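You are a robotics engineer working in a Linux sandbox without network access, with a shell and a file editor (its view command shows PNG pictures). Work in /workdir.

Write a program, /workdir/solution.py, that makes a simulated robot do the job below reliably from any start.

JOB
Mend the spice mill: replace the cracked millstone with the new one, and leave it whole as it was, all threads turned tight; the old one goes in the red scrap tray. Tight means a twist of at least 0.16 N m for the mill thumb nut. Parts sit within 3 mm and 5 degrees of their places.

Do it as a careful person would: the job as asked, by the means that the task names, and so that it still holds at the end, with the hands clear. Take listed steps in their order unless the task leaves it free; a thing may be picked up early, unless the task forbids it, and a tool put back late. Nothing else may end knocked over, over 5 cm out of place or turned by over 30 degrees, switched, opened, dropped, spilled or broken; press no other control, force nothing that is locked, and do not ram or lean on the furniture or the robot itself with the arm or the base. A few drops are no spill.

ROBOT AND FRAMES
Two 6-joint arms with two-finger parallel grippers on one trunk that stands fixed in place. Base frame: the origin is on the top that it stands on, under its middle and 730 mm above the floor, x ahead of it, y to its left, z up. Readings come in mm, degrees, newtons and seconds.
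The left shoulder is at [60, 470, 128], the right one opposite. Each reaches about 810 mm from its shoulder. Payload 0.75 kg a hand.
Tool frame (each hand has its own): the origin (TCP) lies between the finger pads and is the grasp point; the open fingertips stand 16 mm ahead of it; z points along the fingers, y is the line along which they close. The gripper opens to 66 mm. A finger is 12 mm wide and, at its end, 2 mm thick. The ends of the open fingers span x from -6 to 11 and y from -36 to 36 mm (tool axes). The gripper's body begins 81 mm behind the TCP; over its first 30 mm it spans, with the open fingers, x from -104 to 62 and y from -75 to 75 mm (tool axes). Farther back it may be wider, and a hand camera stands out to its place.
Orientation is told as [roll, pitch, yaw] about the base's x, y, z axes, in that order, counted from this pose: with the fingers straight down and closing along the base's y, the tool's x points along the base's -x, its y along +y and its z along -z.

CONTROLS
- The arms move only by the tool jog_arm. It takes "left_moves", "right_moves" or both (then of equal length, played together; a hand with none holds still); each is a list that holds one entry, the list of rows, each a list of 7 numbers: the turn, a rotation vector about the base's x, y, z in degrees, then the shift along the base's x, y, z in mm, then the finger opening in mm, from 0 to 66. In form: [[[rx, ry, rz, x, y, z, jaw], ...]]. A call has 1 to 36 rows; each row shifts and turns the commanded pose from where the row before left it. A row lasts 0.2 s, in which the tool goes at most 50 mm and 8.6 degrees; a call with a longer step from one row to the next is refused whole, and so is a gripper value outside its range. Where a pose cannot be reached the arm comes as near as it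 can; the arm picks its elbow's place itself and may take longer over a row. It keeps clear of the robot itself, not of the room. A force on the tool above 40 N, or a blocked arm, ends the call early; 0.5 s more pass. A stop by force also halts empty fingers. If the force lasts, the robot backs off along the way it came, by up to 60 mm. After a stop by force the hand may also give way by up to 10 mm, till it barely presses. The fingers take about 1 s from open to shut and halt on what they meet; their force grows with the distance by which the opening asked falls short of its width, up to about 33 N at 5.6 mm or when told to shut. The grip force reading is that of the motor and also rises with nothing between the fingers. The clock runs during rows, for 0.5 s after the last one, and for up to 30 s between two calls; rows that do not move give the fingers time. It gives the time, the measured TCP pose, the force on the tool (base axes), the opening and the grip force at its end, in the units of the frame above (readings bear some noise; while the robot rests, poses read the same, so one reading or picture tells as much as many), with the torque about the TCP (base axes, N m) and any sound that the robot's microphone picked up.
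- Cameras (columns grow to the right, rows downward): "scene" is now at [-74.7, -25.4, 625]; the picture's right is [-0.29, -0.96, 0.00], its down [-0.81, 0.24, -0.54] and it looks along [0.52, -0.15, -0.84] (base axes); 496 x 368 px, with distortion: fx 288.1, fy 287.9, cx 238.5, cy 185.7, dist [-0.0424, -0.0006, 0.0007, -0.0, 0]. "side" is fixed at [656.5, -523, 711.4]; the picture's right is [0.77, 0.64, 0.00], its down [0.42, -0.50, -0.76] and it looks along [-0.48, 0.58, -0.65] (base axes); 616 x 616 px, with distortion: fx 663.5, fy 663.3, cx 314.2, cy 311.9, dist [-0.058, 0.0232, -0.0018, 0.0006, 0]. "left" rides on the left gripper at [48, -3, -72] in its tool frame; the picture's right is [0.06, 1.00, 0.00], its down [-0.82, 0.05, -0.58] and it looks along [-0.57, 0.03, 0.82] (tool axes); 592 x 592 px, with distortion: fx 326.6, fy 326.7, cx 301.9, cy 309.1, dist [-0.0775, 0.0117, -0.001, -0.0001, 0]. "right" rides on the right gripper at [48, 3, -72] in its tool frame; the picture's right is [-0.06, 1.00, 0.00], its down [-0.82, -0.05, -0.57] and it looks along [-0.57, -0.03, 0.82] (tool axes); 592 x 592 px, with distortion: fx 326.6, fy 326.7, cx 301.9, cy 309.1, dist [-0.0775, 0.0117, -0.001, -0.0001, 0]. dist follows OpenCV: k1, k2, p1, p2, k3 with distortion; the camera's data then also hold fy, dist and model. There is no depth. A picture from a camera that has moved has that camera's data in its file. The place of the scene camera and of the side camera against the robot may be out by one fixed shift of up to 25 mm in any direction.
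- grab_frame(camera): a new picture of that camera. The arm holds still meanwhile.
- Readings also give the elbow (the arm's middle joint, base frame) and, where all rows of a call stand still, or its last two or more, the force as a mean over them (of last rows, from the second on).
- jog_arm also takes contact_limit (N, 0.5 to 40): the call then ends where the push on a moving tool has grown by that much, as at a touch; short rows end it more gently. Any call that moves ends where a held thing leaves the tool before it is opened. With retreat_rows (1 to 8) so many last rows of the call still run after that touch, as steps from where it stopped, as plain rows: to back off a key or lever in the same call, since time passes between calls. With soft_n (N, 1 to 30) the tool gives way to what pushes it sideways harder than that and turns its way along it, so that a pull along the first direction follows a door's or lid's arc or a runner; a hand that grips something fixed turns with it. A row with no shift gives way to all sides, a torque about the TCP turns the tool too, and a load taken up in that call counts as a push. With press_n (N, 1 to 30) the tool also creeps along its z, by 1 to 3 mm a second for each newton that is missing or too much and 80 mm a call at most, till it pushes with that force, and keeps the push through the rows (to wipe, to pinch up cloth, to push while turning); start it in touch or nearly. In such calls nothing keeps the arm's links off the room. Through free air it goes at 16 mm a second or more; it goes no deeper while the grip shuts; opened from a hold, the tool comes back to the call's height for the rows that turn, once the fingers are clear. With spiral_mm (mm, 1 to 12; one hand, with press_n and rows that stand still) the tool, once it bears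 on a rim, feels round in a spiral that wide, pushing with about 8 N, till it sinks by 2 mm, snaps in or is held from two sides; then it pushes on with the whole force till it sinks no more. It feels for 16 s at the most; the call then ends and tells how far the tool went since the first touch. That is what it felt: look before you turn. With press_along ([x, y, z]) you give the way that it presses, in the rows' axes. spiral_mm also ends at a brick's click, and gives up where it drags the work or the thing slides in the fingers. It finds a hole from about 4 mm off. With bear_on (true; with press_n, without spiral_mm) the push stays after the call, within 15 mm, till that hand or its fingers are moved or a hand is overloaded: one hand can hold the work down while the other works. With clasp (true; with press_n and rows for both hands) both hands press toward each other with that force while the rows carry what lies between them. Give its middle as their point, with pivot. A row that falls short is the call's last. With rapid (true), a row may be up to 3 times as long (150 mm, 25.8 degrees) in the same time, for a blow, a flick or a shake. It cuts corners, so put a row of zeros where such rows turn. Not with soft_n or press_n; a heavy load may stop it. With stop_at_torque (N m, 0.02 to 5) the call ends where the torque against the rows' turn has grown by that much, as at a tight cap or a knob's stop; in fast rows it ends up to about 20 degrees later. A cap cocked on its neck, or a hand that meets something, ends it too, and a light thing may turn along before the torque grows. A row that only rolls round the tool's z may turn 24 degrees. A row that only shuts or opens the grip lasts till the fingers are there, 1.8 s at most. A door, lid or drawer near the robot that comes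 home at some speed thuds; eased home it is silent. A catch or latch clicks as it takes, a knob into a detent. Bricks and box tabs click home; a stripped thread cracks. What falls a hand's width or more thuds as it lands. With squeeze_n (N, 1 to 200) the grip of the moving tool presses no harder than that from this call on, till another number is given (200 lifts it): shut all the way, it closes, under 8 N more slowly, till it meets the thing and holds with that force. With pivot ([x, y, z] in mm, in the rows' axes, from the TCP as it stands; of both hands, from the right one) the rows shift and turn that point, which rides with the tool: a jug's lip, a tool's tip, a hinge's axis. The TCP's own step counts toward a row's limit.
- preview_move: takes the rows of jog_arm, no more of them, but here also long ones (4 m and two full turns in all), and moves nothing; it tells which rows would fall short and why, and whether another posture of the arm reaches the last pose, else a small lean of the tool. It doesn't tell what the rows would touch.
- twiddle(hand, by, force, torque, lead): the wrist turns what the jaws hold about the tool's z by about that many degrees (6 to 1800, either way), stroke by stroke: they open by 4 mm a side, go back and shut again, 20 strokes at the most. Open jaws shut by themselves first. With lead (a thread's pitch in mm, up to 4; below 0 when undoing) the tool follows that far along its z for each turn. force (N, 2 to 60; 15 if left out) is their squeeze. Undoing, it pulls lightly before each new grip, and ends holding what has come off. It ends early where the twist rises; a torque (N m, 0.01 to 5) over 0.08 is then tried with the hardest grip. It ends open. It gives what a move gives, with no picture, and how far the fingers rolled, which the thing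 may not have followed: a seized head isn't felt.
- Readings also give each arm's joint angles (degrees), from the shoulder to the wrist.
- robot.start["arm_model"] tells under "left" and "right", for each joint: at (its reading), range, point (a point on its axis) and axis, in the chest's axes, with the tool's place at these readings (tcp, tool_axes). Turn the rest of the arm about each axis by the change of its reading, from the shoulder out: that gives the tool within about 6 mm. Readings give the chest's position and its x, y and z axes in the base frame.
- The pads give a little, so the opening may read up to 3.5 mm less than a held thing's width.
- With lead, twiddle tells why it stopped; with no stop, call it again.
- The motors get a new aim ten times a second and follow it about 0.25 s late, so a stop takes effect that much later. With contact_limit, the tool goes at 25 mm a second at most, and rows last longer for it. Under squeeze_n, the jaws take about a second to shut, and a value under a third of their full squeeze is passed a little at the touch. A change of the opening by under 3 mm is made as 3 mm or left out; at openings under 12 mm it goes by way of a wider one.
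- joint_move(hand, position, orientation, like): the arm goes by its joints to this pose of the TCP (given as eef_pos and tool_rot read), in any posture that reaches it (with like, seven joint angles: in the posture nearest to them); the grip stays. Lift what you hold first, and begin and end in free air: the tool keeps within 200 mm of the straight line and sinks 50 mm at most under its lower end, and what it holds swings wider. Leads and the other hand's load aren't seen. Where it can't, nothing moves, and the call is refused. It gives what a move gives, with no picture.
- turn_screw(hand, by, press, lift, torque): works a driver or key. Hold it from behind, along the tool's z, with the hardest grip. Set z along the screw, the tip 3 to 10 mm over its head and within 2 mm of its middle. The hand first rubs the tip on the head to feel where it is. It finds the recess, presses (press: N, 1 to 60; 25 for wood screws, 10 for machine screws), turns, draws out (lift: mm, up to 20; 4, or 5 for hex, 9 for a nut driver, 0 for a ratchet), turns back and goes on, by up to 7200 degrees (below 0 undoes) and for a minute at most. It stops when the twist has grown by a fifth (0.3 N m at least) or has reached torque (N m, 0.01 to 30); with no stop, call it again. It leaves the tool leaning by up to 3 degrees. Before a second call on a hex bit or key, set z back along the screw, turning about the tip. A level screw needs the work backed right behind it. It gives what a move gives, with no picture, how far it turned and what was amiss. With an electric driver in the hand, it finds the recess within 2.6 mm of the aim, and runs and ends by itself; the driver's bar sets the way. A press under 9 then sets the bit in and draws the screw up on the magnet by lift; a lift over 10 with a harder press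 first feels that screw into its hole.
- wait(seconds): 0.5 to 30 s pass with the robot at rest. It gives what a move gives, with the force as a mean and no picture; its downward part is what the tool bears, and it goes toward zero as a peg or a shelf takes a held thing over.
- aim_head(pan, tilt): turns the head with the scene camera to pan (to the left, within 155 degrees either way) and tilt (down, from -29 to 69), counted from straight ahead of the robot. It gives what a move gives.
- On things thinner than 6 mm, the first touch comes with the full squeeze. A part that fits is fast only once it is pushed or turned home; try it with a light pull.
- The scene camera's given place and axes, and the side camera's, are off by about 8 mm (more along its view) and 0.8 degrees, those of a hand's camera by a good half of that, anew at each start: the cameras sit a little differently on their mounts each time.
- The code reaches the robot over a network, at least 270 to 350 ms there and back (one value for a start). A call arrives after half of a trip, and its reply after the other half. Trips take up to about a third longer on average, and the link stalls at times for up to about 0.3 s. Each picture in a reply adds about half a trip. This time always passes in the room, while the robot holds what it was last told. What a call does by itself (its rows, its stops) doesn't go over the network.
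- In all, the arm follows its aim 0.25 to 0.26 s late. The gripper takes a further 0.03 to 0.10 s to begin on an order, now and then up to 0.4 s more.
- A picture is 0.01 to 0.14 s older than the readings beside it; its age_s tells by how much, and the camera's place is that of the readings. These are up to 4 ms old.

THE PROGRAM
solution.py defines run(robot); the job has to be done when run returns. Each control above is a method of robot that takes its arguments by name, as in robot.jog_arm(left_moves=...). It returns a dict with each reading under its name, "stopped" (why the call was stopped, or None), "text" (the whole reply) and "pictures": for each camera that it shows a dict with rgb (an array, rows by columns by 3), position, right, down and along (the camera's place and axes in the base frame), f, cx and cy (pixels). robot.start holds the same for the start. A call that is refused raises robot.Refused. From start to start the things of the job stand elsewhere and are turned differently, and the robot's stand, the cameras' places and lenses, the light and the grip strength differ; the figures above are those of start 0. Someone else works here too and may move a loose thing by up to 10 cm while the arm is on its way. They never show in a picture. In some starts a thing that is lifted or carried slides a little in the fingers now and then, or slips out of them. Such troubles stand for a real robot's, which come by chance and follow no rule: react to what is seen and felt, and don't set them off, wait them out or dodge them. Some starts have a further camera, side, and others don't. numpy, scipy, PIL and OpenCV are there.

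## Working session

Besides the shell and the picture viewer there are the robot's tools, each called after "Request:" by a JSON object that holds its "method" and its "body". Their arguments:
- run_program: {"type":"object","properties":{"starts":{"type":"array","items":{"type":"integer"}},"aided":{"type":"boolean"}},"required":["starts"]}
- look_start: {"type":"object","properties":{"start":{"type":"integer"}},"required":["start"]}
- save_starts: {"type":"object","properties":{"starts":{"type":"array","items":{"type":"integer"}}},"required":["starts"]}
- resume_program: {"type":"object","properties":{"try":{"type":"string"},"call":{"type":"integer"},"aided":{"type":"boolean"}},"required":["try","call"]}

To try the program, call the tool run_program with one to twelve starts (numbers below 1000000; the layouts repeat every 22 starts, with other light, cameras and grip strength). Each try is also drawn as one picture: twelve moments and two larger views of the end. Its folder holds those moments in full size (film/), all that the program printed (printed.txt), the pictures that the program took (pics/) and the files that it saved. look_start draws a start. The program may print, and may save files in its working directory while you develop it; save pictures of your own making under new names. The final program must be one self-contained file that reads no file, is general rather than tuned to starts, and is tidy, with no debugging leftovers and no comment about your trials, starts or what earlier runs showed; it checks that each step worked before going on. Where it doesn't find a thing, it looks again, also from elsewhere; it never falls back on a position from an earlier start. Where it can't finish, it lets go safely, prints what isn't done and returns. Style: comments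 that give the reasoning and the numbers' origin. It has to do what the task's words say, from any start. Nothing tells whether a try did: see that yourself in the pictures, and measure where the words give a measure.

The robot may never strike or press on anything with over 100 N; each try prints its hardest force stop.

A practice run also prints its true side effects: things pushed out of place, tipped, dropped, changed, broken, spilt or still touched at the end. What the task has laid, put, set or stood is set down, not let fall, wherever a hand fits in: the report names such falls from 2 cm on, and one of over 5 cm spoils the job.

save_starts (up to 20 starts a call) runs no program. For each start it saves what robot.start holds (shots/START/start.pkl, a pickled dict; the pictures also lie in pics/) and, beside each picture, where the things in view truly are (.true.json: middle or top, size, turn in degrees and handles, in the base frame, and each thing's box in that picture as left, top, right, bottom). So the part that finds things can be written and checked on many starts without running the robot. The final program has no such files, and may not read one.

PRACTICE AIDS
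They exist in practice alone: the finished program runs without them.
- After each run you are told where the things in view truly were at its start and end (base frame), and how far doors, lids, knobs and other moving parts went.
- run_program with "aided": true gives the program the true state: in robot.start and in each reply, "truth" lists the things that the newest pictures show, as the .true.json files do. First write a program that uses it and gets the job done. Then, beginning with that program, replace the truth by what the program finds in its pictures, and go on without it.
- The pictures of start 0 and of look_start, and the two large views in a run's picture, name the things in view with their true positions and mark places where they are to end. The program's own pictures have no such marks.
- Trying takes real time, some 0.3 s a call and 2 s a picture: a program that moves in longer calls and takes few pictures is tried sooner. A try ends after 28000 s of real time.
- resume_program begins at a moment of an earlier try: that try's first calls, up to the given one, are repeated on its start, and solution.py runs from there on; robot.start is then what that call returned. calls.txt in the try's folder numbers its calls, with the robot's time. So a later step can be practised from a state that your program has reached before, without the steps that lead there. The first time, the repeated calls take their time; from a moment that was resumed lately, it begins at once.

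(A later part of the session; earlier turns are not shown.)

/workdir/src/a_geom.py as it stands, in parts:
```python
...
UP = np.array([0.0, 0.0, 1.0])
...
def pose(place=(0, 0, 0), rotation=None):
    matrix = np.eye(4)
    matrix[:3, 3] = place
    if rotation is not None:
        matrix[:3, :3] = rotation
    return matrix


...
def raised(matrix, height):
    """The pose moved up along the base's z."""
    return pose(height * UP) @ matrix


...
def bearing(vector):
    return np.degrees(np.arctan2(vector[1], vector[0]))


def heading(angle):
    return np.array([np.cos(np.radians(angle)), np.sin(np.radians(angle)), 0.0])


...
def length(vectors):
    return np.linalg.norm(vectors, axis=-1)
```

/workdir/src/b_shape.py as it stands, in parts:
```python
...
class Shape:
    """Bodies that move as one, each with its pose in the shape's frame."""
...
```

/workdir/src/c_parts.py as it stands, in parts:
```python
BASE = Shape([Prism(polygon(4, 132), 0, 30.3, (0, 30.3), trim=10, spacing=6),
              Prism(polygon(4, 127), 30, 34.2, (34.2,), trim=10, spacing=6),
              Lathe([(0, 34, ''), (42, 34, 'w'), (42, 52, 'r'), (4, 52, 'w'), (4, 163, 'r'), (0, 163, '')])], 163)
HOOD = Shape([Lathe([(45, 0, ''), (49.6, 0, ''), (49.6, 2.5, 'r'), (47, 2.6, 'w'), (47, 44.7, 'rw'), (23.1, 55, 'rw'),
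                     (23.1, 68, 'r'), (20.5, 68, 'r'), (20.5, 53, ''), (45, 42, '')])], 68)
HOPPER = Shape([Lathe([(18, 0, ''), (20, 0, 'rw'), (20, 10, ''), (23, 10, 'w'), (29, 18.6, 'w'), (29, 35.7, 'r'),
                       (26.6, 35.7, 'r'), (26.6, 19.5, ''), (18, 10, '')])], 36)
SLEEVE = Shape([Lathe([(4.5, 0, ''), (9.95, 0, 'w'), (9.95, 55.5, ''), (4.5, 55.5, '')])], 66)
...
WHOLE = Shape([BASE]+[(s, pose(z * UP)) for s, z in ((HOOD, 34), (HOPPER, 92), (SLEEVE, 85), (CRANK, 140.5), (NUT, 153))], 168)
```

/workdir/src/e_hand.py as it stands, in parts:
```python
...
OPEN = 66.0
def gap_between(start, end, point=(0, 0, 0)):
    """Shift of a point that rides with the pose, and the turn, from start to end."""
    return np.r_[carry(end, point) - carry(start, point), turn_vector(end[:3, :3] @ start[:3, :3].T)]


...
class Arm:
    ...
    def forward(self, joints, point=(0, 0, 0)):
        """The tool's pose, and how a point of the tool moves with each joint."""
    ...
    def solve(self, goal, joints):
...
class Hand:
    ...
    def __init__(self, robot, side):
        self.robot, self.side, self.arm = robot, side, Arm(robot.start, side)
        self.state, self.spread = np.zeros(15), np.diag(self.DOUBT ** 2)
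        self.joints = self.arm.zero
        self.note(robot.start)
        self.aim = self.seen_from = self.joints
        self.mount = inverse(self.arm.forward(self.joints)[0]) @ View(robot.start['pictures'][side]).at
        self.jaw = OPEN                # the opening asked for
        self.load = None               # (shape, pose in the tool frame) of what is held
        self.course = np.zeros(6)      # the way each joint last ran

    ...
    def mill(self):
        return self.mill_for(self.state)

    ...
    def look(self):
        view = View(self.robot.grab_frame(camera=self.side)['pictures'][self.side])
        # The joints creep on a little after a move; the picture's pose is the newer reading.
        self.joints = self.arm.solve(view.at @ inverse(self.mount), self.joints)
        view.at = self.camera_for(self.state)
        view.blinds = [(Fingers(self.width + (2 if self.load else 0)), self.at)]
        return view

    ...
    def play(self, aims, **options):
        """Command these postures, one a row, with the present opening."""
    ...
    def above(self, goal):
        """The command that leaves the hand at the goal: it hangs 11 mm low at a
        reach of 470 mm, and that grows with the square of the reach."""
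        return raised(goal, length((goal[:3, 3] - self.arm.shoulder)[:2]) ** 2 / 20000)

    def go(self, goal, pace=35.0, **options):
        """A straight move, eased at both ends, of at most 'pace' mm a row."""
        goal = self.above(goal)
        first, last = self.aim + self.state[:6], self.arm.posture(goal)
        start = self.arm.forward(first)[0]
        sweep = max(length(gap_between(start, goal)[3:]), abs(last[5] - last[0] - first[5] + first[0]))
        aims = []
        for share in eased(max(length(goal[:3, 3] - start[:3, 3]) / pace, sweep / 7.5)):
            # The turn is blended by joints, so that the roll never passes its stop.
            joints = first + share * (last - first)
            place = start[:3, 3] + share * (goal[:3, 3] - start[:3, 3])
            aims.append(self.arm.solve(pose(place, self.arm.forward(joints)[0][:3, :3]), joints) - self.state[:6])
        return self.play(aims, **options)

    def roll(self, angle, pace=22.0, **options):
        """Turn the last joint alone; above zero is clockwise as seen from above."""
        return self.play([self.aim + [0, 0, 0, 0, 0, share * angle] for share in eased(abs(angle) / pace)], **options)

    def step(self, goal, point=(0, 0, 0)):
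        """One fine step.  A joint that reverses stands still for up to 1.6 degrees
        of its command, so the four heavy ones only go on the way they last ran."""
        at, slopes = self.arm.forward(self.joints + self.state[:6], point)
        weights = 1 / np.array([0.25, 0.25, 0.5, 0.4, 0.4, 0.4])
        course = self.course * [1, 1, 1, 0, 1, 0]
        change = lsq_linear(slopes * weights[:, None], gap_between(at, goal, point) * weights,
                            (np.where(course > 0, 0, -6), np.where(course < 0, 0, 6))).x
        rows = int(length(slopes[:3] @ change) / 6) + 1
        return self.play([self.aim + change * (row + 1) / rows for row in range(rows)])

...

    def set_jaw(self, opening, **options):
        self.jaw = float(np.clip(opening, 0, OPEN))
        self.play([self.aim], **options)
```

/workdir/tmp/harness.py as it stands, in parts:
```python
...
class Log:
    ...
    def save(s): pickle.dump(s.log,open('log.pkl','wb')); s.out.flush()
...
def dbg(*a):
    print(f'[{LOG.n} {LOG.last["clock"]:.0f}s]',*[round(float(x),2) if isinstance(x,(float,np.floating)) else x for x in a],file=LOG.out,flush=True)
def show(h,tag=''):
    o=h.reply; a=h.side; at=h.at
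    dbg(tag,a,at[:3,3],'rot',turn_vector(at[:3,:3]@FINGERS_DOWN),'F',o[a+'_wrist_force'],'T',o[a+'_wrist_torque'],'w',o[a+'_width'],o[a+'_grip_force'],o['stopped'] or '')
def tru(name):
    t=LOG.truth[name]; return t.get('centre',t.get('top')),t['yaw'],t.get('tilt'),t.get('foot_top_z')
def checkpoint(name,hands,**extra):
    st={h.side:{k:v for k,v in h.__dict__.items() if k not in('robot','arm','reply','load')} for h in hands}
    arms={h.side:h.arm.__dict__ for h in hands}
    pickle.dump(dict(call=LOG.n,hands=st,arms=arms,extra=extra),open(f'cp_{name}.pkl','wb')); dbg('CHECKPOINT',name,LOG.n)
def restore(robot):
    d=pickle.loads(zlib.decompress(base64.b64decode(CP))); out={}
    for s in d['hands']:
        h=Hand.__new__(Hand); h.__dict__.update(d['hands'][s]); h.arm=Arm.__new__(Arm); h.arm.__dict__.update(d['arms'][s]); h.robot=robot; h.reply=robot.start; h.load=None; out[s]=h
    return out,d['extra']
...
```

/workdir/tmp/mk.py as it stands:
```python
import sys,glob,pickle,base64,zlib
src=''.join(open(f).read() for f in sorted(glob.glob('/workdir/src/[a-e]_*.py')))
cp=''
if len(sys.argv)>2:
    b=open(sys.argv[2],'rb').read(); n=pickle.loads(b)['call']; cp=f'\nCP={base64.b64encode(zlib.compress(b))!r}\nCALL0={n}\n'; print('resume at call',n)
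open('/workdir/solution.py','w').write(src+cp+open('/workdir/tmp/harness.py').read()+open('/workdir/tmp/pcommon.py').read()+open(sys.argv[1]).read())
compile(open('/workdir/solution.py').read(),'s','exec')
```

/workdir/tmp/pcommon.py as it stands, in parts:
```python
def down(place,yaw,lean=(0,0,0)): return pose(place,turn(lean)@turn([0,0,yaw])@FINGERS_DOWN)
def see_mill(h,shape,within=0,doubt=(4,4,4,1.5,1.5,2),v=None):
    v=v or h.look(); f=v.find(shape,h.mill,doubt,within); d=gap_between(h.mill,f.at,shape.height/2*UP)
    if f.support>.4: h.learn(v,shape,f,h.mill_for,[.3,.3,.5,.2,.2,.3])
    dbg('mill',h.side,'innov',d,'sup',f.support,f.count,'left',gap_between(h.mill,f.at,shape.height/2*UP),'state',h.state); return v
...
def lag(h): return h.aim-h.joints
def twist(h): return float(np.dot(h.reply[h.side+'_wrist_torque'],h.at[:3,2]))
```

```bash
cd /workdir; for d in runs/011_*; do echo $d; cat $d/out.txt $d/printed.txt | cut -c1-200; done
```

```text
runs/011_start10
[13 18s] 1 1 z [15.9 15.3 14.2 14.  15.9 14.8 15.8 15.2 15.5 16.1] rad [-3.  -3.3 -3.3 -3.4 -2.7 -2.6 -2.9 -2.7 -3.1 -2.3]
[25 32s] 2 1 z [14.4 14.8 14.2 14.2 14.4 14.8 15.1 14.3 14.8 12.8] rad [-2.9 -3.  -3.2 -2.6 -2.8 -2.6 -2.8 -1.9 -1.6 -1.9]
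[35 55s] 0.25 8 z [14.1 14.9 14.7 16.  14.5 15.6 17.1 18. ] rad [-2.8 -2.7 -2.8 -2.1 -3.2 -2.9 -2.9 -2.3]
[43 73s] 0.5 8 z [17.1 17.7 16.7 16.2 16.3 16.1] rad [-3.  -2.4 -3.  -2.3 -2.5 -2.4]
[51 86s] 1 4 z [16.1 14.7 16.7 17.1 16.8 15.7] rad [-2.7 -2.7 -2.1 -2.2 -2.1 -2. ]
[57 99s] 1 8 z [15.1 16.4 17.6 16.3] rad [-2.8 -2.1 -2.1 -1.9]
[67 112s] 3 1 z [16.4 16.3 16.9 17.1 16.4 16.5 15.9 16.1] rad [-3.8 -2.9 -3.  -3.1 -3.1 -2.9 -2.7 -2.3]
[79 127s] 0.5 2 z [15.5 15.3 16.5 15.4 14.7 15.7 15.9 16.2 15.6 16.3] rad [-2.8 -3.3 -2.5 -2.4 -2.7 -2.4 -2.4 -2.7 -2.6 -2.7]
[92 147s] 1 1 z [2.5 3.1 2.3 2.4 2.5 2.9 2.7 2.4 4.1 3.4] rad [1.2 1.1 1.2 0.7 0.5 0.7 0.8 0.3 1.  1. ]
[104 161s] 2 1 z [4.5 3.5 3.2 2.5 2.2 2.6 2.6 2.5 2.2 2.9] rad [0.7 0.2 0.9 0.7 0.6 0.7 0.9 0.8 0.6 0.4]
[114 184s] 0.25 8 z [4.7 3.6 4.1 3.5 3.3 4.5 4.4 4.5] rad [1.4 0.8 0.8 0.6 0.4 0.8 0.8 0.5]
[122 202s] 0.5 8 z [5.9 4.8 5.3 4.7 4.4 5.3] rad [1.2 1.  1.4 0.9 1.2 1.4]
[130 216s] 1 4 z [4.4 4.7 4.2 4.6 5.1 4.8] rad [0.6 1.  0.4 0.9 1.2 1.4]
[136 229s] 1 8 z [4.6 3.6 5.  4.3] rad [1.1 0.5 1.1 0.6]
[146 241s] 3 1 z [4.2 3.9 4.2 3.9 3.4 4.2 3.9 3.7] rad [0.8 1.4 1.9 0.9 0.9 0.5 0.  0.4]
[158 257s] 0.5 2 z [4.2 4.2 5.2 4.5 4.5 4.4 4.3 5.2 5.  5.6] rad [0.2 0.1 0.1 0.3 0.5 0.3 0.6 1.4 1.4 1. ]
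runs/011_start4
[13 18s] 1 1 z [16.1 15.6 15.6 17.  15.8 15.2 15.3 15.2 15.1 16.3] rad [2.1 2.6 2.8 2.3 2.3 2.4 2.1 2.1 2.5 2.5]
[25 32s] 2 1 z [16.9 15.7 16.  16.4 17.1 16.6 16.  15.4 16.2 16.9] rad [2.8 3.1 2.6 2.4 2.8 3.1 3.2 3.4 3.  3.1]
[35 54s] 0.25 8 z [15.1 15.2 16.1 15.9 17.9 17.1 17.  15.7] rad [2.6 2.  1.9 2.1 1.7 1.9 2.1 2.8]
[43 73s] 0.5 8 z [17.9 19.3 19.1 17.5 19.1 18. ] rad [2.5 3.4 1.8 1.8 2.  1.6]
[51 86s] 1 4 z [16.2 17.9 17.9 18.5 18.1 17.6] rad [3.7 3.1 2.5 2.6 1.8 1. ]
[57 99s] 1 8 z [18.  18.5 17.7 17.9] rad [2.8 2.  2.2 1.5]
[67 111s] 3 1 z [18.5 18.3 17.9 17.7 17.8 17.  17.6 17. ] rad [1.7 1.8 2.  2.  1.7 2.6 2.1 2. ]
[79 126s] 0.5 2 z [17.1 17.8 17.7 16.5 18.1 17.  16.4 17.3 16.9 16.6] rad [2.8 3.3 2.7 2.6 2.  2.1 2.2 2.4 2.5 2.6]
[92 147s] 1 1 z [3.5 4.1 3.5 4.  4.7 4.7 4.  5.1 4.5 3.8] rad [1.3 1.  0.6 0.2 0.6 0.7 0.7 1.5 1.2 1. ]
[104 160s] 2 1 z [4.6 3.9 3.5 2.9 2.2 2.1 2.5 2.6 2.4 1.5] rad [0.8 0.7 0.7 0.6 0.7 1.  1.  1.2 1.1 0.8]
[114 183s] 0.25 8 z [4.3 4.7 5.  4.5 4.8 5.8 5.5 6.6] rad [1.7 0.1 0.5 0.5 0.5 1.8 0.1 0.8]
[122 201s] 0.5 8 z [4.9 5.  4.7 6.  5.7 6.1] rad [1.2 1.8 0.8 1.4 1.7 1. ]
[130 215s] 1 4 z [5.2 4.2 4.9 4.7 5.  4.3] rad [2.1 1.7 1.1 0.4 1.1 0.5]
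[136 228s] 1 8 z [4.4 3.1 4.2 3.9] rad [1.  1.3 1.  2.2]
[146 240s] 3 1 z [7.1 6.7 5.5 4.3 4.  3.8 5.  5.3] rad [1.2 1.6 1.8 1.1 1.3 1.6 1.  1.7]
[158 255s] 0.5 2 z [4.7 4.4 4.9 4.9 5.2 4.9 4.5 4.9 4.5 5.7] rad [1.1 1.3 1.3 0.9 0.7 0.7 0.9 1.  1.3 1.4]
```

```bash
cd /workdir; python3 - <<'E'
s=open('src/e_hand.py').read()
a=s.index("    def step(self"); b=s.index("    def set_jaw")
s=s[:a]+'''    def step(self, goal, point=(0, 0, 0), gain=0.5):
        """One fine step, which also makes up a share of the last one's error.  The
        joints stick and slip by about 0.6 mm, so a gain near 1 would set them swinging.
        A joint that reverses stands still for up to 1.6 degrees of its command,
        so the four heavy ones only go on the way they last ran."""
        at, slopes = self.arm.forward(self.joints + self.state[:6], point)
        wanted = gap_between(self.goal, goal, point) + gain * gap_between(at, self.goal, point)
        weights = 1 / np.array([0.25, 0.25, 0.5, 0.4, 0.4, 0.4])
        course = self.course * [1, 1, 1, 0, 1, 0]
        change = lsq_linear(slopes * weights[:, None], wanted * weights,
                            (np.where(course > 0, 0, -6), np.where(course < 0, 0, 6))).x
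        rows, self.goal = int(length(slopes[:3] @ change) / 4) + 1, goal
        return self.play([self.aim + change * (row + 1) / rows for row in range(rows)])

    def descend(self, goal, point=(0, 0, 0), stride=3.0):
        """Straight down in fine steps."""
        height = self.goal[2, 3] - goal[2, 3]
        for left in np.linspace(height, 0, max(1, int(np.ceil(height / stride - 0.01))) + 1)[1:]:
            if self.step(raised(goal, left), point):
                return self.reply['stopped']

    def aside(self, goal, shift):
        """The pose shifted the way that the waist swings it."""
        return pose(shift * heading(bearing(goal[:3, 3] - self.arm.shoulder) + 90)) @ goal

    def approach(self, goal, point=(0, 0, 0)):
        """Come to rest in free air at this pose, from above and a little aside,
        so that all joints have taken up their slack in the way down."""
        self.go(self.aside(raised(goal, 42), 9))
        self.go(self.aside(raised(goal, 14), 1.5), pace=12)
        for height, shift, gain in ((7, 0.8, 0.9), (3, 0.2, 0.6), (0, 0, 0.5)):
            self.step(self.aside(raised(goal, height), shift), point, gain)

'''+s[b:]
s=s.replace("        goal = self.above(goal)\n","        self.goal, goal = goal, self.above(goal)\n")
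s=s.replace("        self.jaw = OPEN  ","        self.goal = self.at            # where the last move was to end\n        self.jaw = OPEN  ")
open('src/e_hand.py','w').write(s)
E
cat > tmp/p2.py <<'E'
def main(r):
    H,x=restore(r); R,L=H['right'],H['left']
    def G(z,yaw,dx=0): return down(R.mill[:3,3]+z*UP,yaw)@pose([-dx,0,0])
    R.approach(G(186,69,1.5)); show(R,'hover'); dbg(gap_between(R.at,G(186,69,1.5)),lag(R)); see_mill(R,WHOLE)
    R.descend(G(171,69,1.5)); dbg(gap_between(R.at,R.goal),lag(R))
    R.set_jaw(0,squeeze_n=200); show(R,'grip'); R.look(); L.look()
    for k in range(14):
        if R.roll(-2 if k<3 else -6): break
        dbg('brk',R.joints[5],lag(R)[5],twist(R),R.reply['right_wrist_torque'],R.width,tru('mill thumb nut'))
    R.look(); dbg(tru('mill thumb nut'),tru('mill crank'))
    R.set_jaw(40)
    R.approach(G(186,76-150)); see_mill(R,WHOLE); R.descend(G(172,76-150)); dbg(gap_between(R.at,R.goal),lag(R))
    checkpoint('brk',[R,L])
    for k in range(5):
        R.set_jaw(0,squeeze_n=12); show(R,'grip')
        if R.roll(-300): break
        show(R,'end'); dbg(lag(R),twist(R)); L.look(); R.look(); dbg(tru('mill thumb nut'),tru('mill crank'),tru('spice mill base'))
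        R.set_jaw(38); R.roll(300); R.play([R.arm.solve(raised(R.arm.forward(R.aim)[0],1.0),R.aim)])
        checkpoint(f's{k}',[R,L])
E
python3 tmp/mk.py tmp/p2.py runs/009_start10/cp_nut.pkl
```

```text
resume at call 23
```

Request:
{"method": "resume_program", "body": {"try": "009_start10", "call": 23, "aided": true}}

```text
start 10: the program ran to its end; ended at 188 s after 77 calls; force stops 0; side effects: none; picture: runs/012_start10/film.png
truly, at the start (base frame, mm): spice mill base middle [171.0, -23.0, 82.0], turned -91.0 degrees; new millstone middle [201.0, 196.0, 28.0], turned -94.0 degrees; drive sleeve middle [171.0, -23.0, 118.0], turned -91.0 degrees; mill hood middle [171.0, -23.0, 68.0], turned -91.0 degrees; mill hopper middle [171.0, -23.0, 110.0], turned -91.0 degrees; mill crank middle [170.0, -56.0, 157.0], turned -91.0 degrees; mill thumb nut middle [171.0, -23.0, 161.0], turned -91.0 degrees; cracked millstone middle [171.0, -23.0, 73.0], turned -91.0 degrees; scrap top [92.0, -226.0, 4.0], turned -106.0 degrees; leaflet middle [472.0, -80.0, 133.0], turned -73.0 degrees; red scrap tray middle [92.0, -226.0, 15.0], turned -106.0 degrees
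truly, at the end (base frame, mm): spice mill base middle [171.0, -23.0, 82.0], turned -91.0 degrees; new millstone middle [201.0, 196.0, 28.0], turned -94.0 degrees; drive sleeve middle [170.0, -23.0, 118.0], turned -90.0 degrees; mill hood middle [171.0, -23.0, 68.0], turned -91.0 degrees; mill hopper middle [171.0, -23.0, 110.0], turned -91.0 degrees; mill crank middle [170.0, -57.0, 156.0], turned -90.0 degrees; mill thumb nut middle [171.0, -23.0, 166.0], turned 30.0 degrees; cracked millstone middle [171.0, -23.0, 73.0], turned -91.0 degrees; scrap top [92.0, -226.0, 4.0], turned -106.0 degrees; millstone board middle [123.0, 220.0, 5.0], turned -100.0 degrees; red scrap tray middle [92.0, -226.0, 15.0], turned -106.0 degrees; leaflet middle [472.0, -80.0, 133.0], turned -73.0 degrees
```

```bash
cd /workdir; d=runs/$(ls runs | tail -1); echo $d; cat $d/out.txt $d/printed.txt | grep -v fingers | cut -c1-200; python3 tmp/mont.py $(ls $d/pics/*.png | tail -3) -c 3 -s 592 -r
```

```text
runs/012_start10
[28 62s] hover right [162.15 -18.44 185.45] rot [ 0.05 -0.23 69.12] F [1.5, 6.3, 0.8] T [-0.12, 0.0, 0.03] w 40.0 0.1 
[28 62s] [-0.93  0.12  0.55 -0.16  0.15 -0.12] [ 0.03 -1.67 -0.07  0.13 -0.16  0.16]
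[29 62s] mill right innov [ 0.42  0.26  0.11 -0.05 -0.12 -0.01] sup 0.74 351 left [ 0.12  0.09  0.03 -0.05 -0.07 -0.  ] state [ -0.04  -0.2    0.27   1.86   0.57  -0.03   0.97   0.93   1.77  -0.    -0
[34 68s] [-0.08  0.01 -0.27 -0.52  0.04 -0.05] [ 0.   -1.54  0.37  0.23 -0.66  0.11]
[35 69s] grip right [160.82 -18.46 171.18] rot [ 0.52 -0.29 69.05] F [1.7, 4.2, -0.5] T [-0.06, 0.0, 0.01] w 28.6 33.5 
[38 71s] brk 6.78 -0.41 0.12 [-0.09, -0.04, -0.12] 28.5 ([171.0, -23.0, 161.0], -91.0, 0, [153.0, 168.0])
[39 72s] brk 5.16 -0.79 0.14 [-0.04, 0.0, -0.14] 28.4 ([171.0, -23.0, 161.0], -91.0, 0, [153.0, 168.0])
[40 74s] brk 3.75 -1.38 0.23 [0.08, -0.02, -0.23] 28.3 ([171.0, -23.0, 161.0], -91.0, 0, [153.0, 168.0])
[41 75s] brk -1.44 -2.18 0.3 [-0.09, 0.0, -0.3] 28.2 ([171.0, -23.0, 161.0], -87.0, 0, [153.0, 168.0])
[42 76s] brk -7.84 -1.79 0.24 [-0.15, 0.08, -0.24] 28.2 ([171.0, -23.0, 161.0], -81.0, 0, [153.0, 168.0])
[43 77s] brk -14.34 -1.29 0.19 [-0.2, 0.13, -0.19] 28.2 ([171.0, -23.0, 161.0], -74.0, 0, [153.0, 168.0])
[44 78s] brk -20.93 -0.69 0.11 [-0.19, 0.2, -0.11] 28.2 ([171.0, -23.0, 161.0], -68.0, 0, [153.0, 168.0])
[45 79s] brk -27.21 -0.42 0.04 [-0.08, 0.2, -0.04] 28.2 ([171.0, -23.0, 161.0], -61.0, 0, [153.0, 168.0])
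[46 80s] brk -33.23 -0.4 0.05 [-0.19, 0.23, -0.05] 28.2 ([171.0, -23.0, 161.0], -55.0, 0, [153.0, 168.0])
[47 81s] brk -39.23 -0.4 0.01 [-0.29, 0.23, -0.01] 28.2 ([171.0, -23.0, 161.0], -49.0, 0, [153.0, 168.0])
[48 82s] brk -45.36 -0.26 0.05 [-0.09, 0.15, -0.05] 28.2 ([171.0, -23.0, 161.0], -43.0, 0, [153.0, 168.0])
[49 83s] brk -51.55 -0.07 0.08 [-0.16, 0.11, -0.08] 28.2 ([171.0, -23.0, 161.0], -37.0, 0, [153.0, 168.0])
[50 84s] brk -57.46 -0.16 0.04 [-0.22, 0.17, -0.04] 28.2 ([171.0, -23.0, 161.0], -31.0, 0, [153.0, 168.0])
[51 85s] brk -63.45 -0.18 0.05 [-0.16, 0.19, -0.05] 28.2 ([171.0, -23.0, 161.0], -25.0, 0, [153.0, 168.0])
[52 85s] ([171.0, -23.0, 161.0], -25.0, 0, [153.0, 168.0]) ([170.0, -55.0, 157.0], -89.0, 3, [136.0, 178.0])
[60 103s] mill right innov [-0.33  0.68  0.45 -0.08 -0.1  -0.01] sup 0.7 369 left [-0.13  0.3   0.25 -0.1  -0.08 -0.03] state [ -0.03  -0.3    0.47   1.88   0.5    0.22   0.92   0.96   1.79  -0.    -0
[65 109s] [ 1.4  -0.35  0.37 -0.82 -0.51  0.09] [ 0.02 -1.3  -0.47 -0.05  0.06 -0.04]
[65 109s] CHECKPOINT brk 65
[66 111s] grip right [160.22 -20.16 170.92] rot [  0.46   0.9  -74.09] F [1.1, 1.5, 1.3] T [0.05, -0.09, 0.04] w 28.9 9.9 
[67 116s] end right [159.63 -20.47 171.81] rot [  -0.      1.19 -134.28] F [-0.3, 0.0, -0.1] T [0.12, 0.06, -0.01] w 28.7 9.8 
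[67 116s] [ 0.11 -1.13 -0.68  0.12  0.18 -0.17] 0.01
[69 116s] ([171.0, -23.0, 162.0], -89.0, 0, [154.0, 169.0]) ([170.0, -56.0, 156.0], -89.0, 5, [134.0, 179.0]) ([171.0, -23.0, 82.0], -91.0, 0, [0.0, 163.0])
[72 125s] CHECKPOINT s0 72
[73 126s] grip right [160.52 -20.84 173.41] rot [  0.47   0.91 -73.98] F [0.1, -0.4, -0.5] T [0.12, -0.09, 0.01] w 28.7 10.0 
[74 131s] end right [159.72 -20.66 174.1 ] rot [   0.06    1.34 -134.57] F [0.6, 0.3, 0.6] T [0.07, 0.06, -0.02] w 28.7 9.7 
[74 131s] [ 0.14 -0.98 -0.67  0.1   0.14 -0.43] 0.02
[76 131s] ([171.0, -23.0, 163.0], -150.0, 0, [155.0, 170.0]) ([170.0, -56.0, 156.0], -89.0, 5, [134.0, 179.0]) ([171.0, -23.0, 82.0], -91.0, 0, [0.0, 163.0])
[79 140s] CHECKPOINT s1 79
[80 142s] grip right [160.42 -21.35 174.6 ] rot [  0.48   0.75 -74.07] F [1.4, -0.7, -0.1] T [0.09, -0.08, 0.01] w 28.8 9.6 
[81 147s] end right [159.32 -20.86 175.5 ] rot [   0.06    1.34 -134.56] F [0.5, 0.7, 0.1] T [0.04, 0.06, -0.04] w 28.7 10.0 
[81 147s] [ 0.09 -0.91 -0.71  0.1   0.1  -0.47] 0.04
[83 147s] ([171.0, -23.0, 164.0], 150.0, 0, [156.0, 171.0]) ([170.0, -56.0, 156.0], -89.0, 5, [134.0, 179.0]) ([171.0, -23.0, 82.0], -91.0, 0, [0.0, 163.0])
[86 156s] CHECKPOINT s2 86
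[87 157s] grip right [160.32 -21.34 176.6 ] rot [  0.61   0.93 -73.97] F [0.8, -0.4, 0.2] T [0.06, -0.06, -0.03] w 28.7 9.5 
[88 163s] end right [159.32 -20.96 177.3 ] rot [   0.06    1.34 -134.55] F [0.4, 1.0, -0.2] T [-0.01, 0.09, -0.06] w 28.7 9.3 
[88 163s] [ 0.1  -0.87 -0.6   0.1  -0.03 -0.47] 0.06
[90 163s] ([171.0, -23.0, 165.0], 90.0, 0, [157.0, 172.0]) ([170.0, -57.0, 156.0], -89.0, 6, [134.0, 179.0]) ([171.0, -23.0, 82.0], -91.0, 0, [0.0, 163.0])
[93 171s] CHECKPOINT s3 93
[94 173s] grip right [160.22 -20.35 177.98] rot [  0.85   0.89 -73.96] F [0.1, 2.3, -0.2] T [-0.08, -0.03, 0.03] w 28.7 9.8 
[95 178s] end right [160.02 -20.24 179.  ] rot [   0.2     1.68 -134.64] F [0.1, 0.6, 0.1] T [0.06, 0.03, -0.05] w 28.7 9.9 
[95 178s] [ 0.19 -0.84 -0.53  0.03  0.13 -0.47] 0.05
[97 178s] ([171.0, -23.0, 166.0], 30.0, 0, [158.0, 173.0]) ([170.0, -57.0, 156.0], -90.0, 6, [134.0, 179.0]) ([171.0, -23.0, 82.0], -91.0, 0, [0.0, 163.0])
[100 187s] CHECKPOINT s4 100
```

```bash
cd /workdir; cat >> tmp/pcommon.py <<'E'
def bump(h,dz,rows=1):
    a=h.arm.forward(h.aim)[0]; return h.play([h.arm.solve(raised(a,dz*(j+1)/rows),h.aim) for j in range(rows)])
E
cat > tmp/p2.py <<'E'
def main(r):
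    H,x=restore(r); R,L=H['right'],H['left']
    tot=1561; off=False
    for k in range(6):
        R.set_jaw(0,squeeze_n=15); show(R,'grip'); z0=R.at[2,3]
        bump(R,6,2)
        for j in range(4):
            if R.roll(-75): break
            tot+=75; dbg(tot,R.at[2,3]-z0,R.reply['right_wrist_force'],twist(R),tru('mill thumb nut'),tru('spice mill base'))
            if R.at[2,3]-z0>3.5: off=True; break
        L.look(); R.look()
        if off: break
        bump(R,-5,2); R.set_jaw(38); R.roll(300)
        checkpoint(f's{k}',[R,L])
    checkpoint('off',[R,L])
    bump(R,25,5); show(R); L.look(); R.look(); dbg(tru('mill thumb nut'),tru('spice mill base'))
    checkpoint('up',[R,L])
E
python3 tmp/mk.py tmp/p2.py runs/012_start10/cp_s4.pkl
```

```text
resume at call 100
```

Request:
{"method": "resume_program", "body": {"try": "012_start10", "call": 100, "aided": true}}

```text
start 10: the program ran to its end; ended at 236 s after 30 calls; force stops 0; side effects: ml nut is still touched; picture: runs/013_start10/film.png
truly, at the start (base frame, mm): spice mill base middle [171.0, -23.0, 82.0], turned -91.0 degrees; new millstone middle [201.0, 196.0, 28.0], turned -94.0 degrees; drive sleeve middle [171.0, -23.0, 118.0], turned -91.0 degrees; mill hood middle [171.0, -23.0, 68.0], turned -91.0 degrees; mill hopper middle [171.0, -23.0, 110.0], turned -91.0 degrees; mill crank middle [170.0, -56.0, 157.0], turned -91.0 degrees; mill thumb nut middle [171.0, -23.0, 161.0], turned -91.0 degrees; cracked millstone middle [171.0, -23.0, 73.0], turned -91.0 degrees; scrap top [92.0, -226.0, 4.0], turned -106.0 degrees; leaflet middle [472.0, -80.0, 133.0], turned -73.0 degrees; red scrap tray middle [92.0, -226.0, 15.0], turned -106.0 degrees
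truly, at the end (base frame, mm): spice mill base middle [170.0, -23.0, 82.0], turned -91.0 degrees; new millstone middle [201.0, 196.0, 28.0], turned -94.0 degrees; drive sleeve middle [170.0, -23.0, 118.0], turned -90.0 degrees; mill hood middle [170.0, -23.0, 68.0], turned -91.0 degrees; mill hopper middle [170.0, -23.0, 110.0], turned -91.0 degrees; mill crank middle [170.0, -57.0, 156.0], turned -90.0 degrees; mill thumb nut middle [170.0, -23.0, 199.0], turned -14.0 degrees; cracked millstone middle [170.0, -23.0, 73.0], turned -91.0 degrees; scrap top [92.0, -226.0, 4.0], turned -106.0 degrees; millstone board middle [123.0, 220.0, 5.0], turned -100.0 degrees; red scrap tray middle [92.0, -226.0, 15.0], turned -106.0 degrees; leaflet middle [472.0, -80.0, 133.0], turned -73.0 degrees
```

```bash
cd /workdir; d=runs/$(ls runs | tail -1); echo $d; cat $d/out.txt $d/printed.txt | grep -v fingers | cut -c1-200; python3 tmp/mont.py $(ls $d/pics/*.png | tail -3) -c 3 -s 592 -r
```

```text
runs/013_start10
[101 189s] grip right [160.42 -21.64 178.78] rot [  0.63   0.77 -74.15] F [-0.2, 0.0, -0.1] T [-0.02, -0.06, -0.01] w 28.7 12.9 
[103 192s] 1636 1.43 [1.0, 1.5, -10.4] 0.07 ([170.0, -24.0, 167.0], 104.0, 1, [159.0, 174.0]) ([170.0, -24.0, 82.0], -91.0, 1, [0.0, 164.0])
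[104 194s] 1711 1.83 [0.5, 3.0, -8.4] 0.05 ([170.0, -24.0, 167.0], 179.0, 0, [159.0, 175.0]) ([170.0, -23.0, 82.0], -91.0, 0, [0.0, 164.0])
[105 196s] 1786 2.05 [1.5, 4.3, -6.0] 0.01 ([170.0, -23.0, 167.0], -105.0, 0, [159.0, 174.0]) ([170.0, -23.0, 82.0], -91.0, 0, [0.0, 163.0])
[106 198s] 1861 2.55 [-0.1, 1.4, -3.1] 0.03 ([170.0, -23.0, 167.0], -30.0, 0, [159.0, 175.0]) ([170.0, -23.0, 82.0], -91.0, 0, [0.0, 163.0])
[111 207s] CHECKPOINT s0 111
[112 209s] grip right [160.02 -21.14 181.09] rot [  0.76   0.95 -73.85] F [1.0, 3.2, 0.0] T [-0.03, 0.19, 0.04] w 28.6 12.6 
[114 212s] 1936 0.51 [0.4, 0.2, -12.1] 0.04 ([170.0, -24.0, 168.0], 44.0, 0, [160.0, 175.0]) ([170.0, -23.0, 82.0], -91.0, 0, [0.0, 164.0])
[115 214s] 2011 1.03 [0.9, 1.6, -10.2] 0.01 ([170.0, -24.0, 168.0], 120.0, 0, [160.0, 175.0]) ([170.0, -23.0, 82.0], -91.0, 0, [0.0, 163.0])
[116 217s] 2086 1.24 [0.7, 4.0, -9.4] 0.0 ([170.0, -23.0, 168.0], -165.0, 0, [160.0, 175.0]) ([170.0, -23.0, 82.0], -91.0, 0, [0.0, 163.0])
[117 219s] 2161 2.24 [-0.1, -1.2, -2.8] -0.03 ([170.0, -23.0, 169.0], -90.0, 0, [161.0, 176.0]) ([170.0, -23.0, 82.0], -91.0, 0, [0.0, 163.0])
[122 227s] CHECKPOINT s1 122
[123 229s] grip right [159.62 -20.54 181.31] rot [  0.46   0.9  -74.03] F [-0.5, -0.3, -0.2] T [0.07, -0.07, -0.01] w 28.6 12.8 
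[125 232s] 2236 4.4 [-0.9, -1.5, -2.2] 0.02 ([170.0, -23.0, 173.0], -14.0, 1, [165.0, 180.0]) ([170.0, -23.0, 82.0], -91.0, 0, [0.0, 163.0])
[127 232s] CHECKPOINT off 127
[128 235s]  right [158.74 -21.37 211.6 ] rot [1.01 0.29 1.18] F [-0.7, -3.3, -1.8] T [0.11, -0.03, 0.02] w 28.6 12.6 
[130 235s] ([170.0, -23.0, 199.0], -14.0, 1, [191.0, 206.0]) ([170.0, -23.0, 82.0], -91.0, 0, [0.0, 163.0])
[130 235s] CHECKPOINT up 130
```

View /workdir/tmp/m.png

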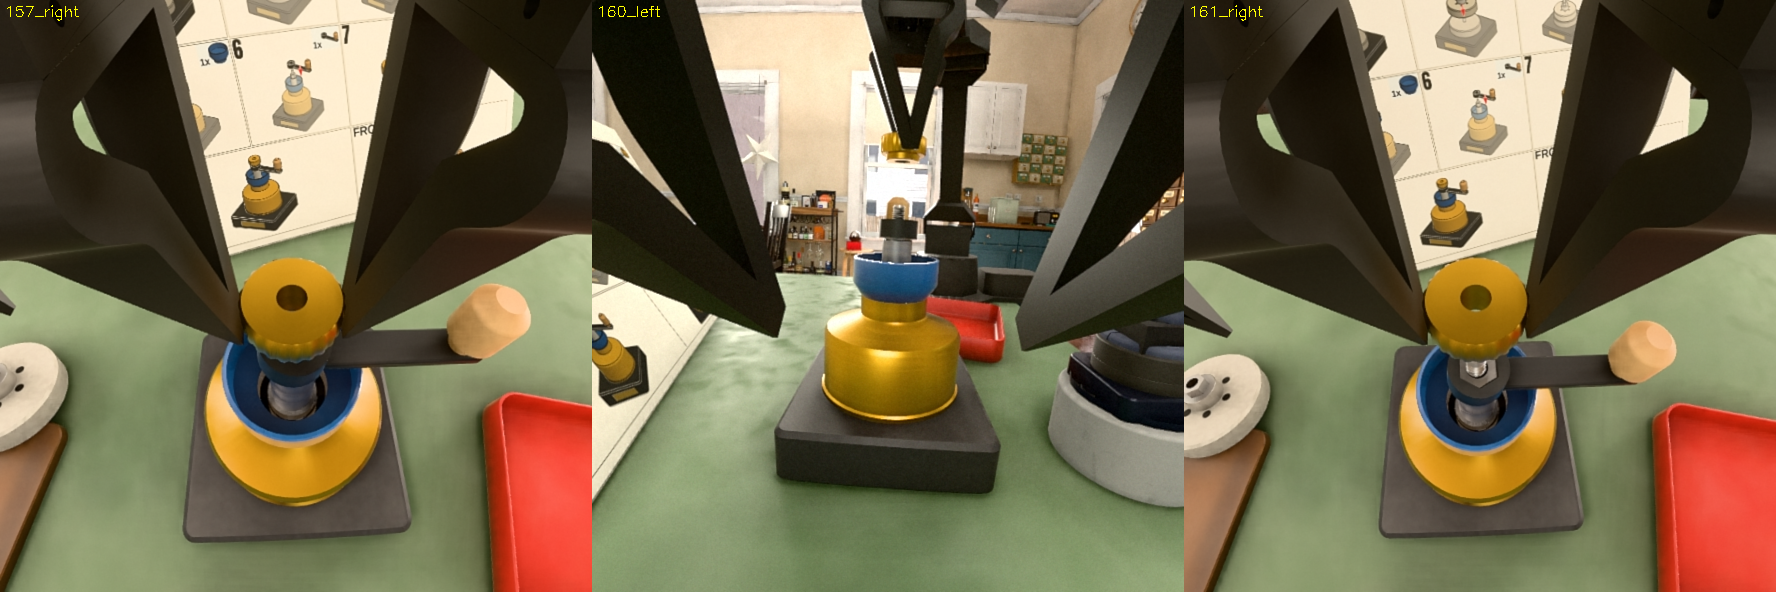

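```bash
cd /workdir; python3 tmp/mont.py shots/10/pics/000_scene.png shots/10/pics/000_side.png runs/013_start10/pics/161_right.png -c 3 -s 620; python3 - <<'E'
from PIL import Image
a=Image.open('/workdir/runs/013_start10/pics/160_left.png').rotate(180).crop((230,110,390,330)).resize((640,880),Image.BICUBIC)
b=Image.open('/workdir/runs/013_start10/pics/161_right.png').rotate(180).crop((210,250,370,470)).resize((640,880),Image.BICUBIC)
c=Image.new('RGB',(1280,880)); c.paste(a,(0,0)); c.paste(b,(640,0)); c.save('/workdir/tmp/m1.png')
E
```

```text
(no output)
```

View /workdir/tmp/m.png

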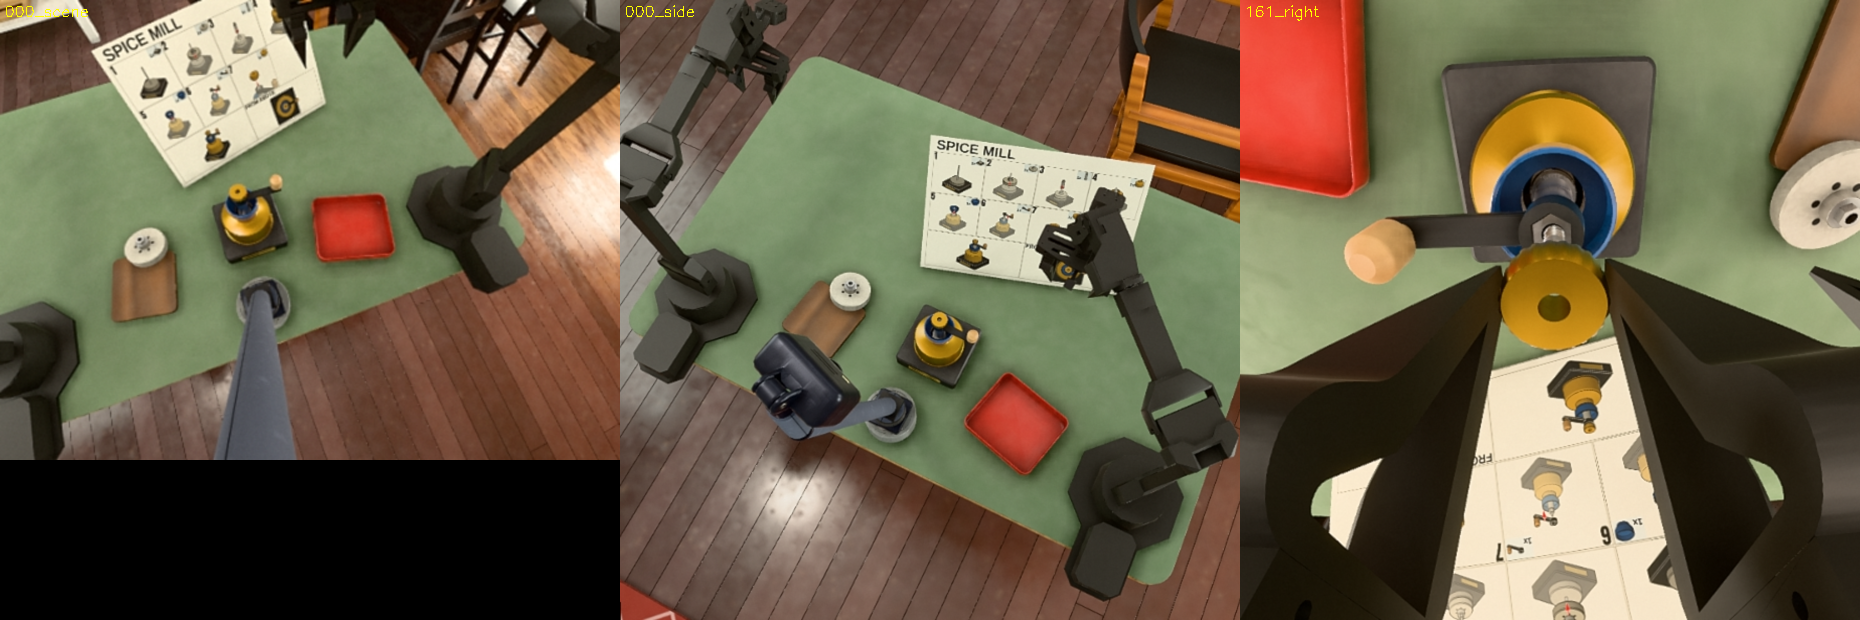

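View /workdir/tmp/m1.png

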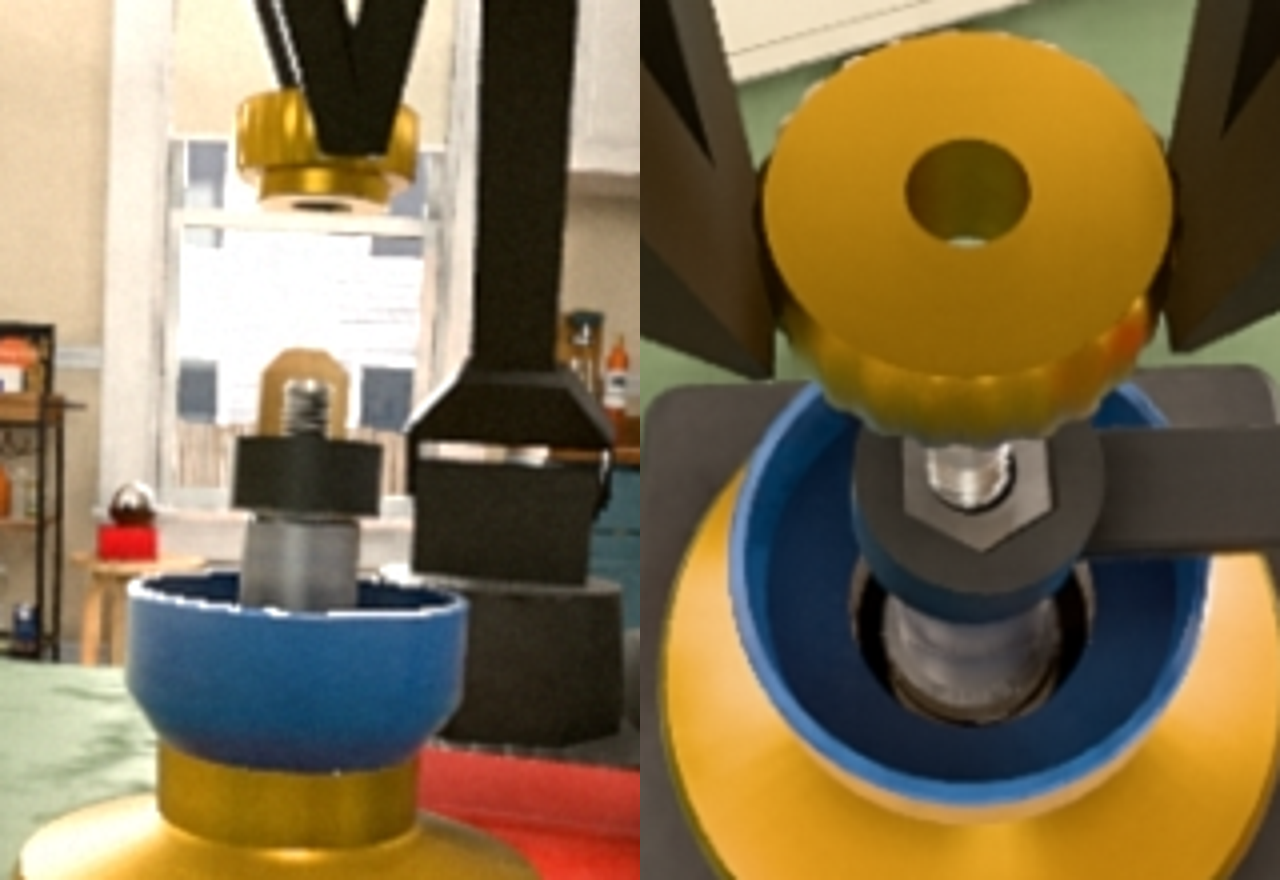

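```bash
cd /workdir; cat >> tmp/pcommon.py <<'E'
def fz(h): return h.reply[h.side+'_wrist_force']
def G(h,z,yaw,dx=0): return down(h.mill[:3,3]+z*UP,yaw)@pose([-dx,0,0])
def park(h,xy,yaw,ztcp,name,opening):
    g=down([xy[0],xy[1],ztcp],yaw)
    h.go(down([xy[0],xy[1],max(h.goal[2,3]-60,ztcp+60)],yaw),pace=25); h.approach(raised(g,12)); h.look()
    h.descend(raised(g,6))
    for k in range(8):
        h.step(raised(h.goal,-1.5),gain=0.); e=h.at[2,3]-h.goal[2,3]; dbg('down',name,h.goal[2,3]-ztcp,'err',e,fz(h),tru(name)[3],tru(name)[2])
        if e>2.5 and fz(h)[2]>4: break
    h.set_jaw(opening); show(h,'open'); h.look(); dbg(name,tru(name))
    h.go(raised(g,50),pace=15); h.set_jaw(66); h.look(); dbg(name,tru(name))
    h.go(down([xy[0],xy[1],ztcp+50],yaw+(70 if h.joints[5]>0 else -70))); h.look()
def lift(h,L,dz,name):
    g=h.goal; n=int(np.ceil(dz/20))
    for k in range(n):
        h.go(raised(g,dz*(k+1)/n),pace=6); dbg('lift',name,gap_between(h.goal,h.at),fz(h),h.width,tru(name),tru('spice mill base'))
    h.look(); L.look()
E
cat > tmp/p2.py <<'E'
def main(r):
    H,x=restore(r); R,L=H['right'],H['left']
    R.go(G(R,235,10)); R.look()
    park(R,(255,-190),40,19.5,'mill thumb nut',45)
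    R.go(down([255,-190,240],-60)); checkpoint('parked_nut',[R,L])
    S=Shape([BASE]+[(s, pose(z * UP)) for s, z in ((HOOD, 34), (HOPPER, 92), (SLEEVE, 85))], 168)
    R.go(G(R,230,0)); see_mill(R,S); R.jaw=44
    R.approach(G(R,185,-90,2)); see_mill(R,S); L.look()
    R.descend(G(R,161,-90,2),stride=6); R.descend(G(R,153,-90,2)); dbg(gap_between(R.goal,R.at))
    R.set_jaw(0,squeeze_n=200); show(R,'grip'); R.look(); L.look(); dbg(tru('mill crank'))
    lift(R,L,40,'mill crank'); R.go(G(R,235,-90)); R.look()
    checkpoint('crank_up',[R,L])
    park(R,(270,-290),-90,13,'mill crank',45)
    R.go(down([270,-290,240],0)); checkpoint('parked_crank',[R,L])
    R.go(G(R,230,0)); see_mill(R,S); L.look()
    R.approach(G(R,160,76,2)); see_mill(R,S)
    R.descend(G(R,138,76,2),stride=6); R.descend(G(R,129,76,2)); dbg(gap_between(R.goal,R.at))
    R.set_jaw(0,squeeze_n=15); show(R,'grip'); R.look(); L.look(); dbg(tru('mill hopper'))
    lift(R,L,90,'mill hopper')
    checkpoint('hopper_up',[R,L])
    park(R,(330,-400),15,37,'mill hopper',66)
    R.go(down([330,-400,240],0)); checkpoint('parked_hopper',[R,L])
    S=Shape([BASE]+[(s, pose(z * UP)) for s, z in ((HOOD, 34), (SLEEVE, 85))], 168)
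    R.go(G(R,230,0)); see_mill(R,S); L.look()
    R.approach(G(R,140,76,2)); see_mill(R,S)
    R.descend(G(R,116,76,2),stride=6); R.descend(G(R,107,76,2)); dbg(gap_between(R.goal,R.at))
    R.set_jaw(0,squeeze_n=25); show(R,'grip'); R.look(); L.look(); dbg(tru('mill hood'))
    lift(R,L,150,'mill hood')
    checkpoint('hood_up',[R,L])
    park(R,(370,-510),0,73,'mill hood',64)
    R.go(down([370,-510,240],0)); 
    R.go(G(R,230,0)); R.look(); L.look(); R.go(G(R,190,76)); R.look()
    checkpoint('parked_hood',[R,L])
E
python3 tmp/mk.py tmp/p2.py runs/013_start10/cp_up.pkl
```

```text
resume at call 130
```

Request:
{"method": "resume_program", "body": {"try": "013_start10", "call": 130, "aided": true}}

```text
start 10: the program ran to its end; ended at 511 s after 177 calls; force stops 0; side effects: none; picture: runs/014_start10/film.png
truly, at the start (base frame, mm): spice mill base middle [171.0, -23.0, 82.0], turned -91.0 degrees; new millstone middle [201.0, 196.0, 28.0], turned -94.0 degrees; drive sleeve middle [171.0, -23.0, 118.0], turned -91.0 degrees; mill hood middle [171.0, -23.0, 68.0], turned -91.0 degrees; mill hopper middle [171.0, -23.0, 110.0], turned -91.0 degrees; mill crank middle [170.0, -56.0, 157.0], turned -91.0 degrees; mill thumb nut middle [171.0, -23.0, 161.0], turned -91.0 degrees; cracked millstone middle [171.0, -23.0, 73.0], turned -91.0 degrees; scrap top [92.0, -226.0, 4.0], turned -106.0 degrees; leaflet middle [472.0, -80.0, 133.0], turned -73.0 degrees; red scrap tray middle [92.0, -226.0, 15.0], turned -106.0 degrees
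truly, at the end (base frame, mm): spice mill base middle [170.0, -23.0, 82.0], turned -91.0 degrees; new millstone middle [201.0, 196.0, 28.0], turned -94.0 degrees; drive sleeve middle [170.0, -23.0, 118.0], turned -90.0 degrees; mill hood middle [372.0, -514.0, 34.0], turned -169.0 degrees; mill hopper middle [335.0, -404.0, 18.0], turned -152.0 degrees; mill crank middle [277.0, -325.0, 19.0], turned -90.0 degrees; mill thumb nut middle [263.0, -194.0, 8.0], turned 25.0 degrees; cracked millstone middle [170.0, -23.0, 73.0], turned -91.0 degrees; scrap top [92.0, -226.0, 4.0], turned -106.0 degrees; millstone board middle [123.0, 220.0, 5.0], turned -100.0 degrees; red scrap tray middle [92.0, -226.0, 15.0], turned -106.0 degrees; leaflet middle [472.0, -80.0, 133.0], turned -73.0 degrees
```

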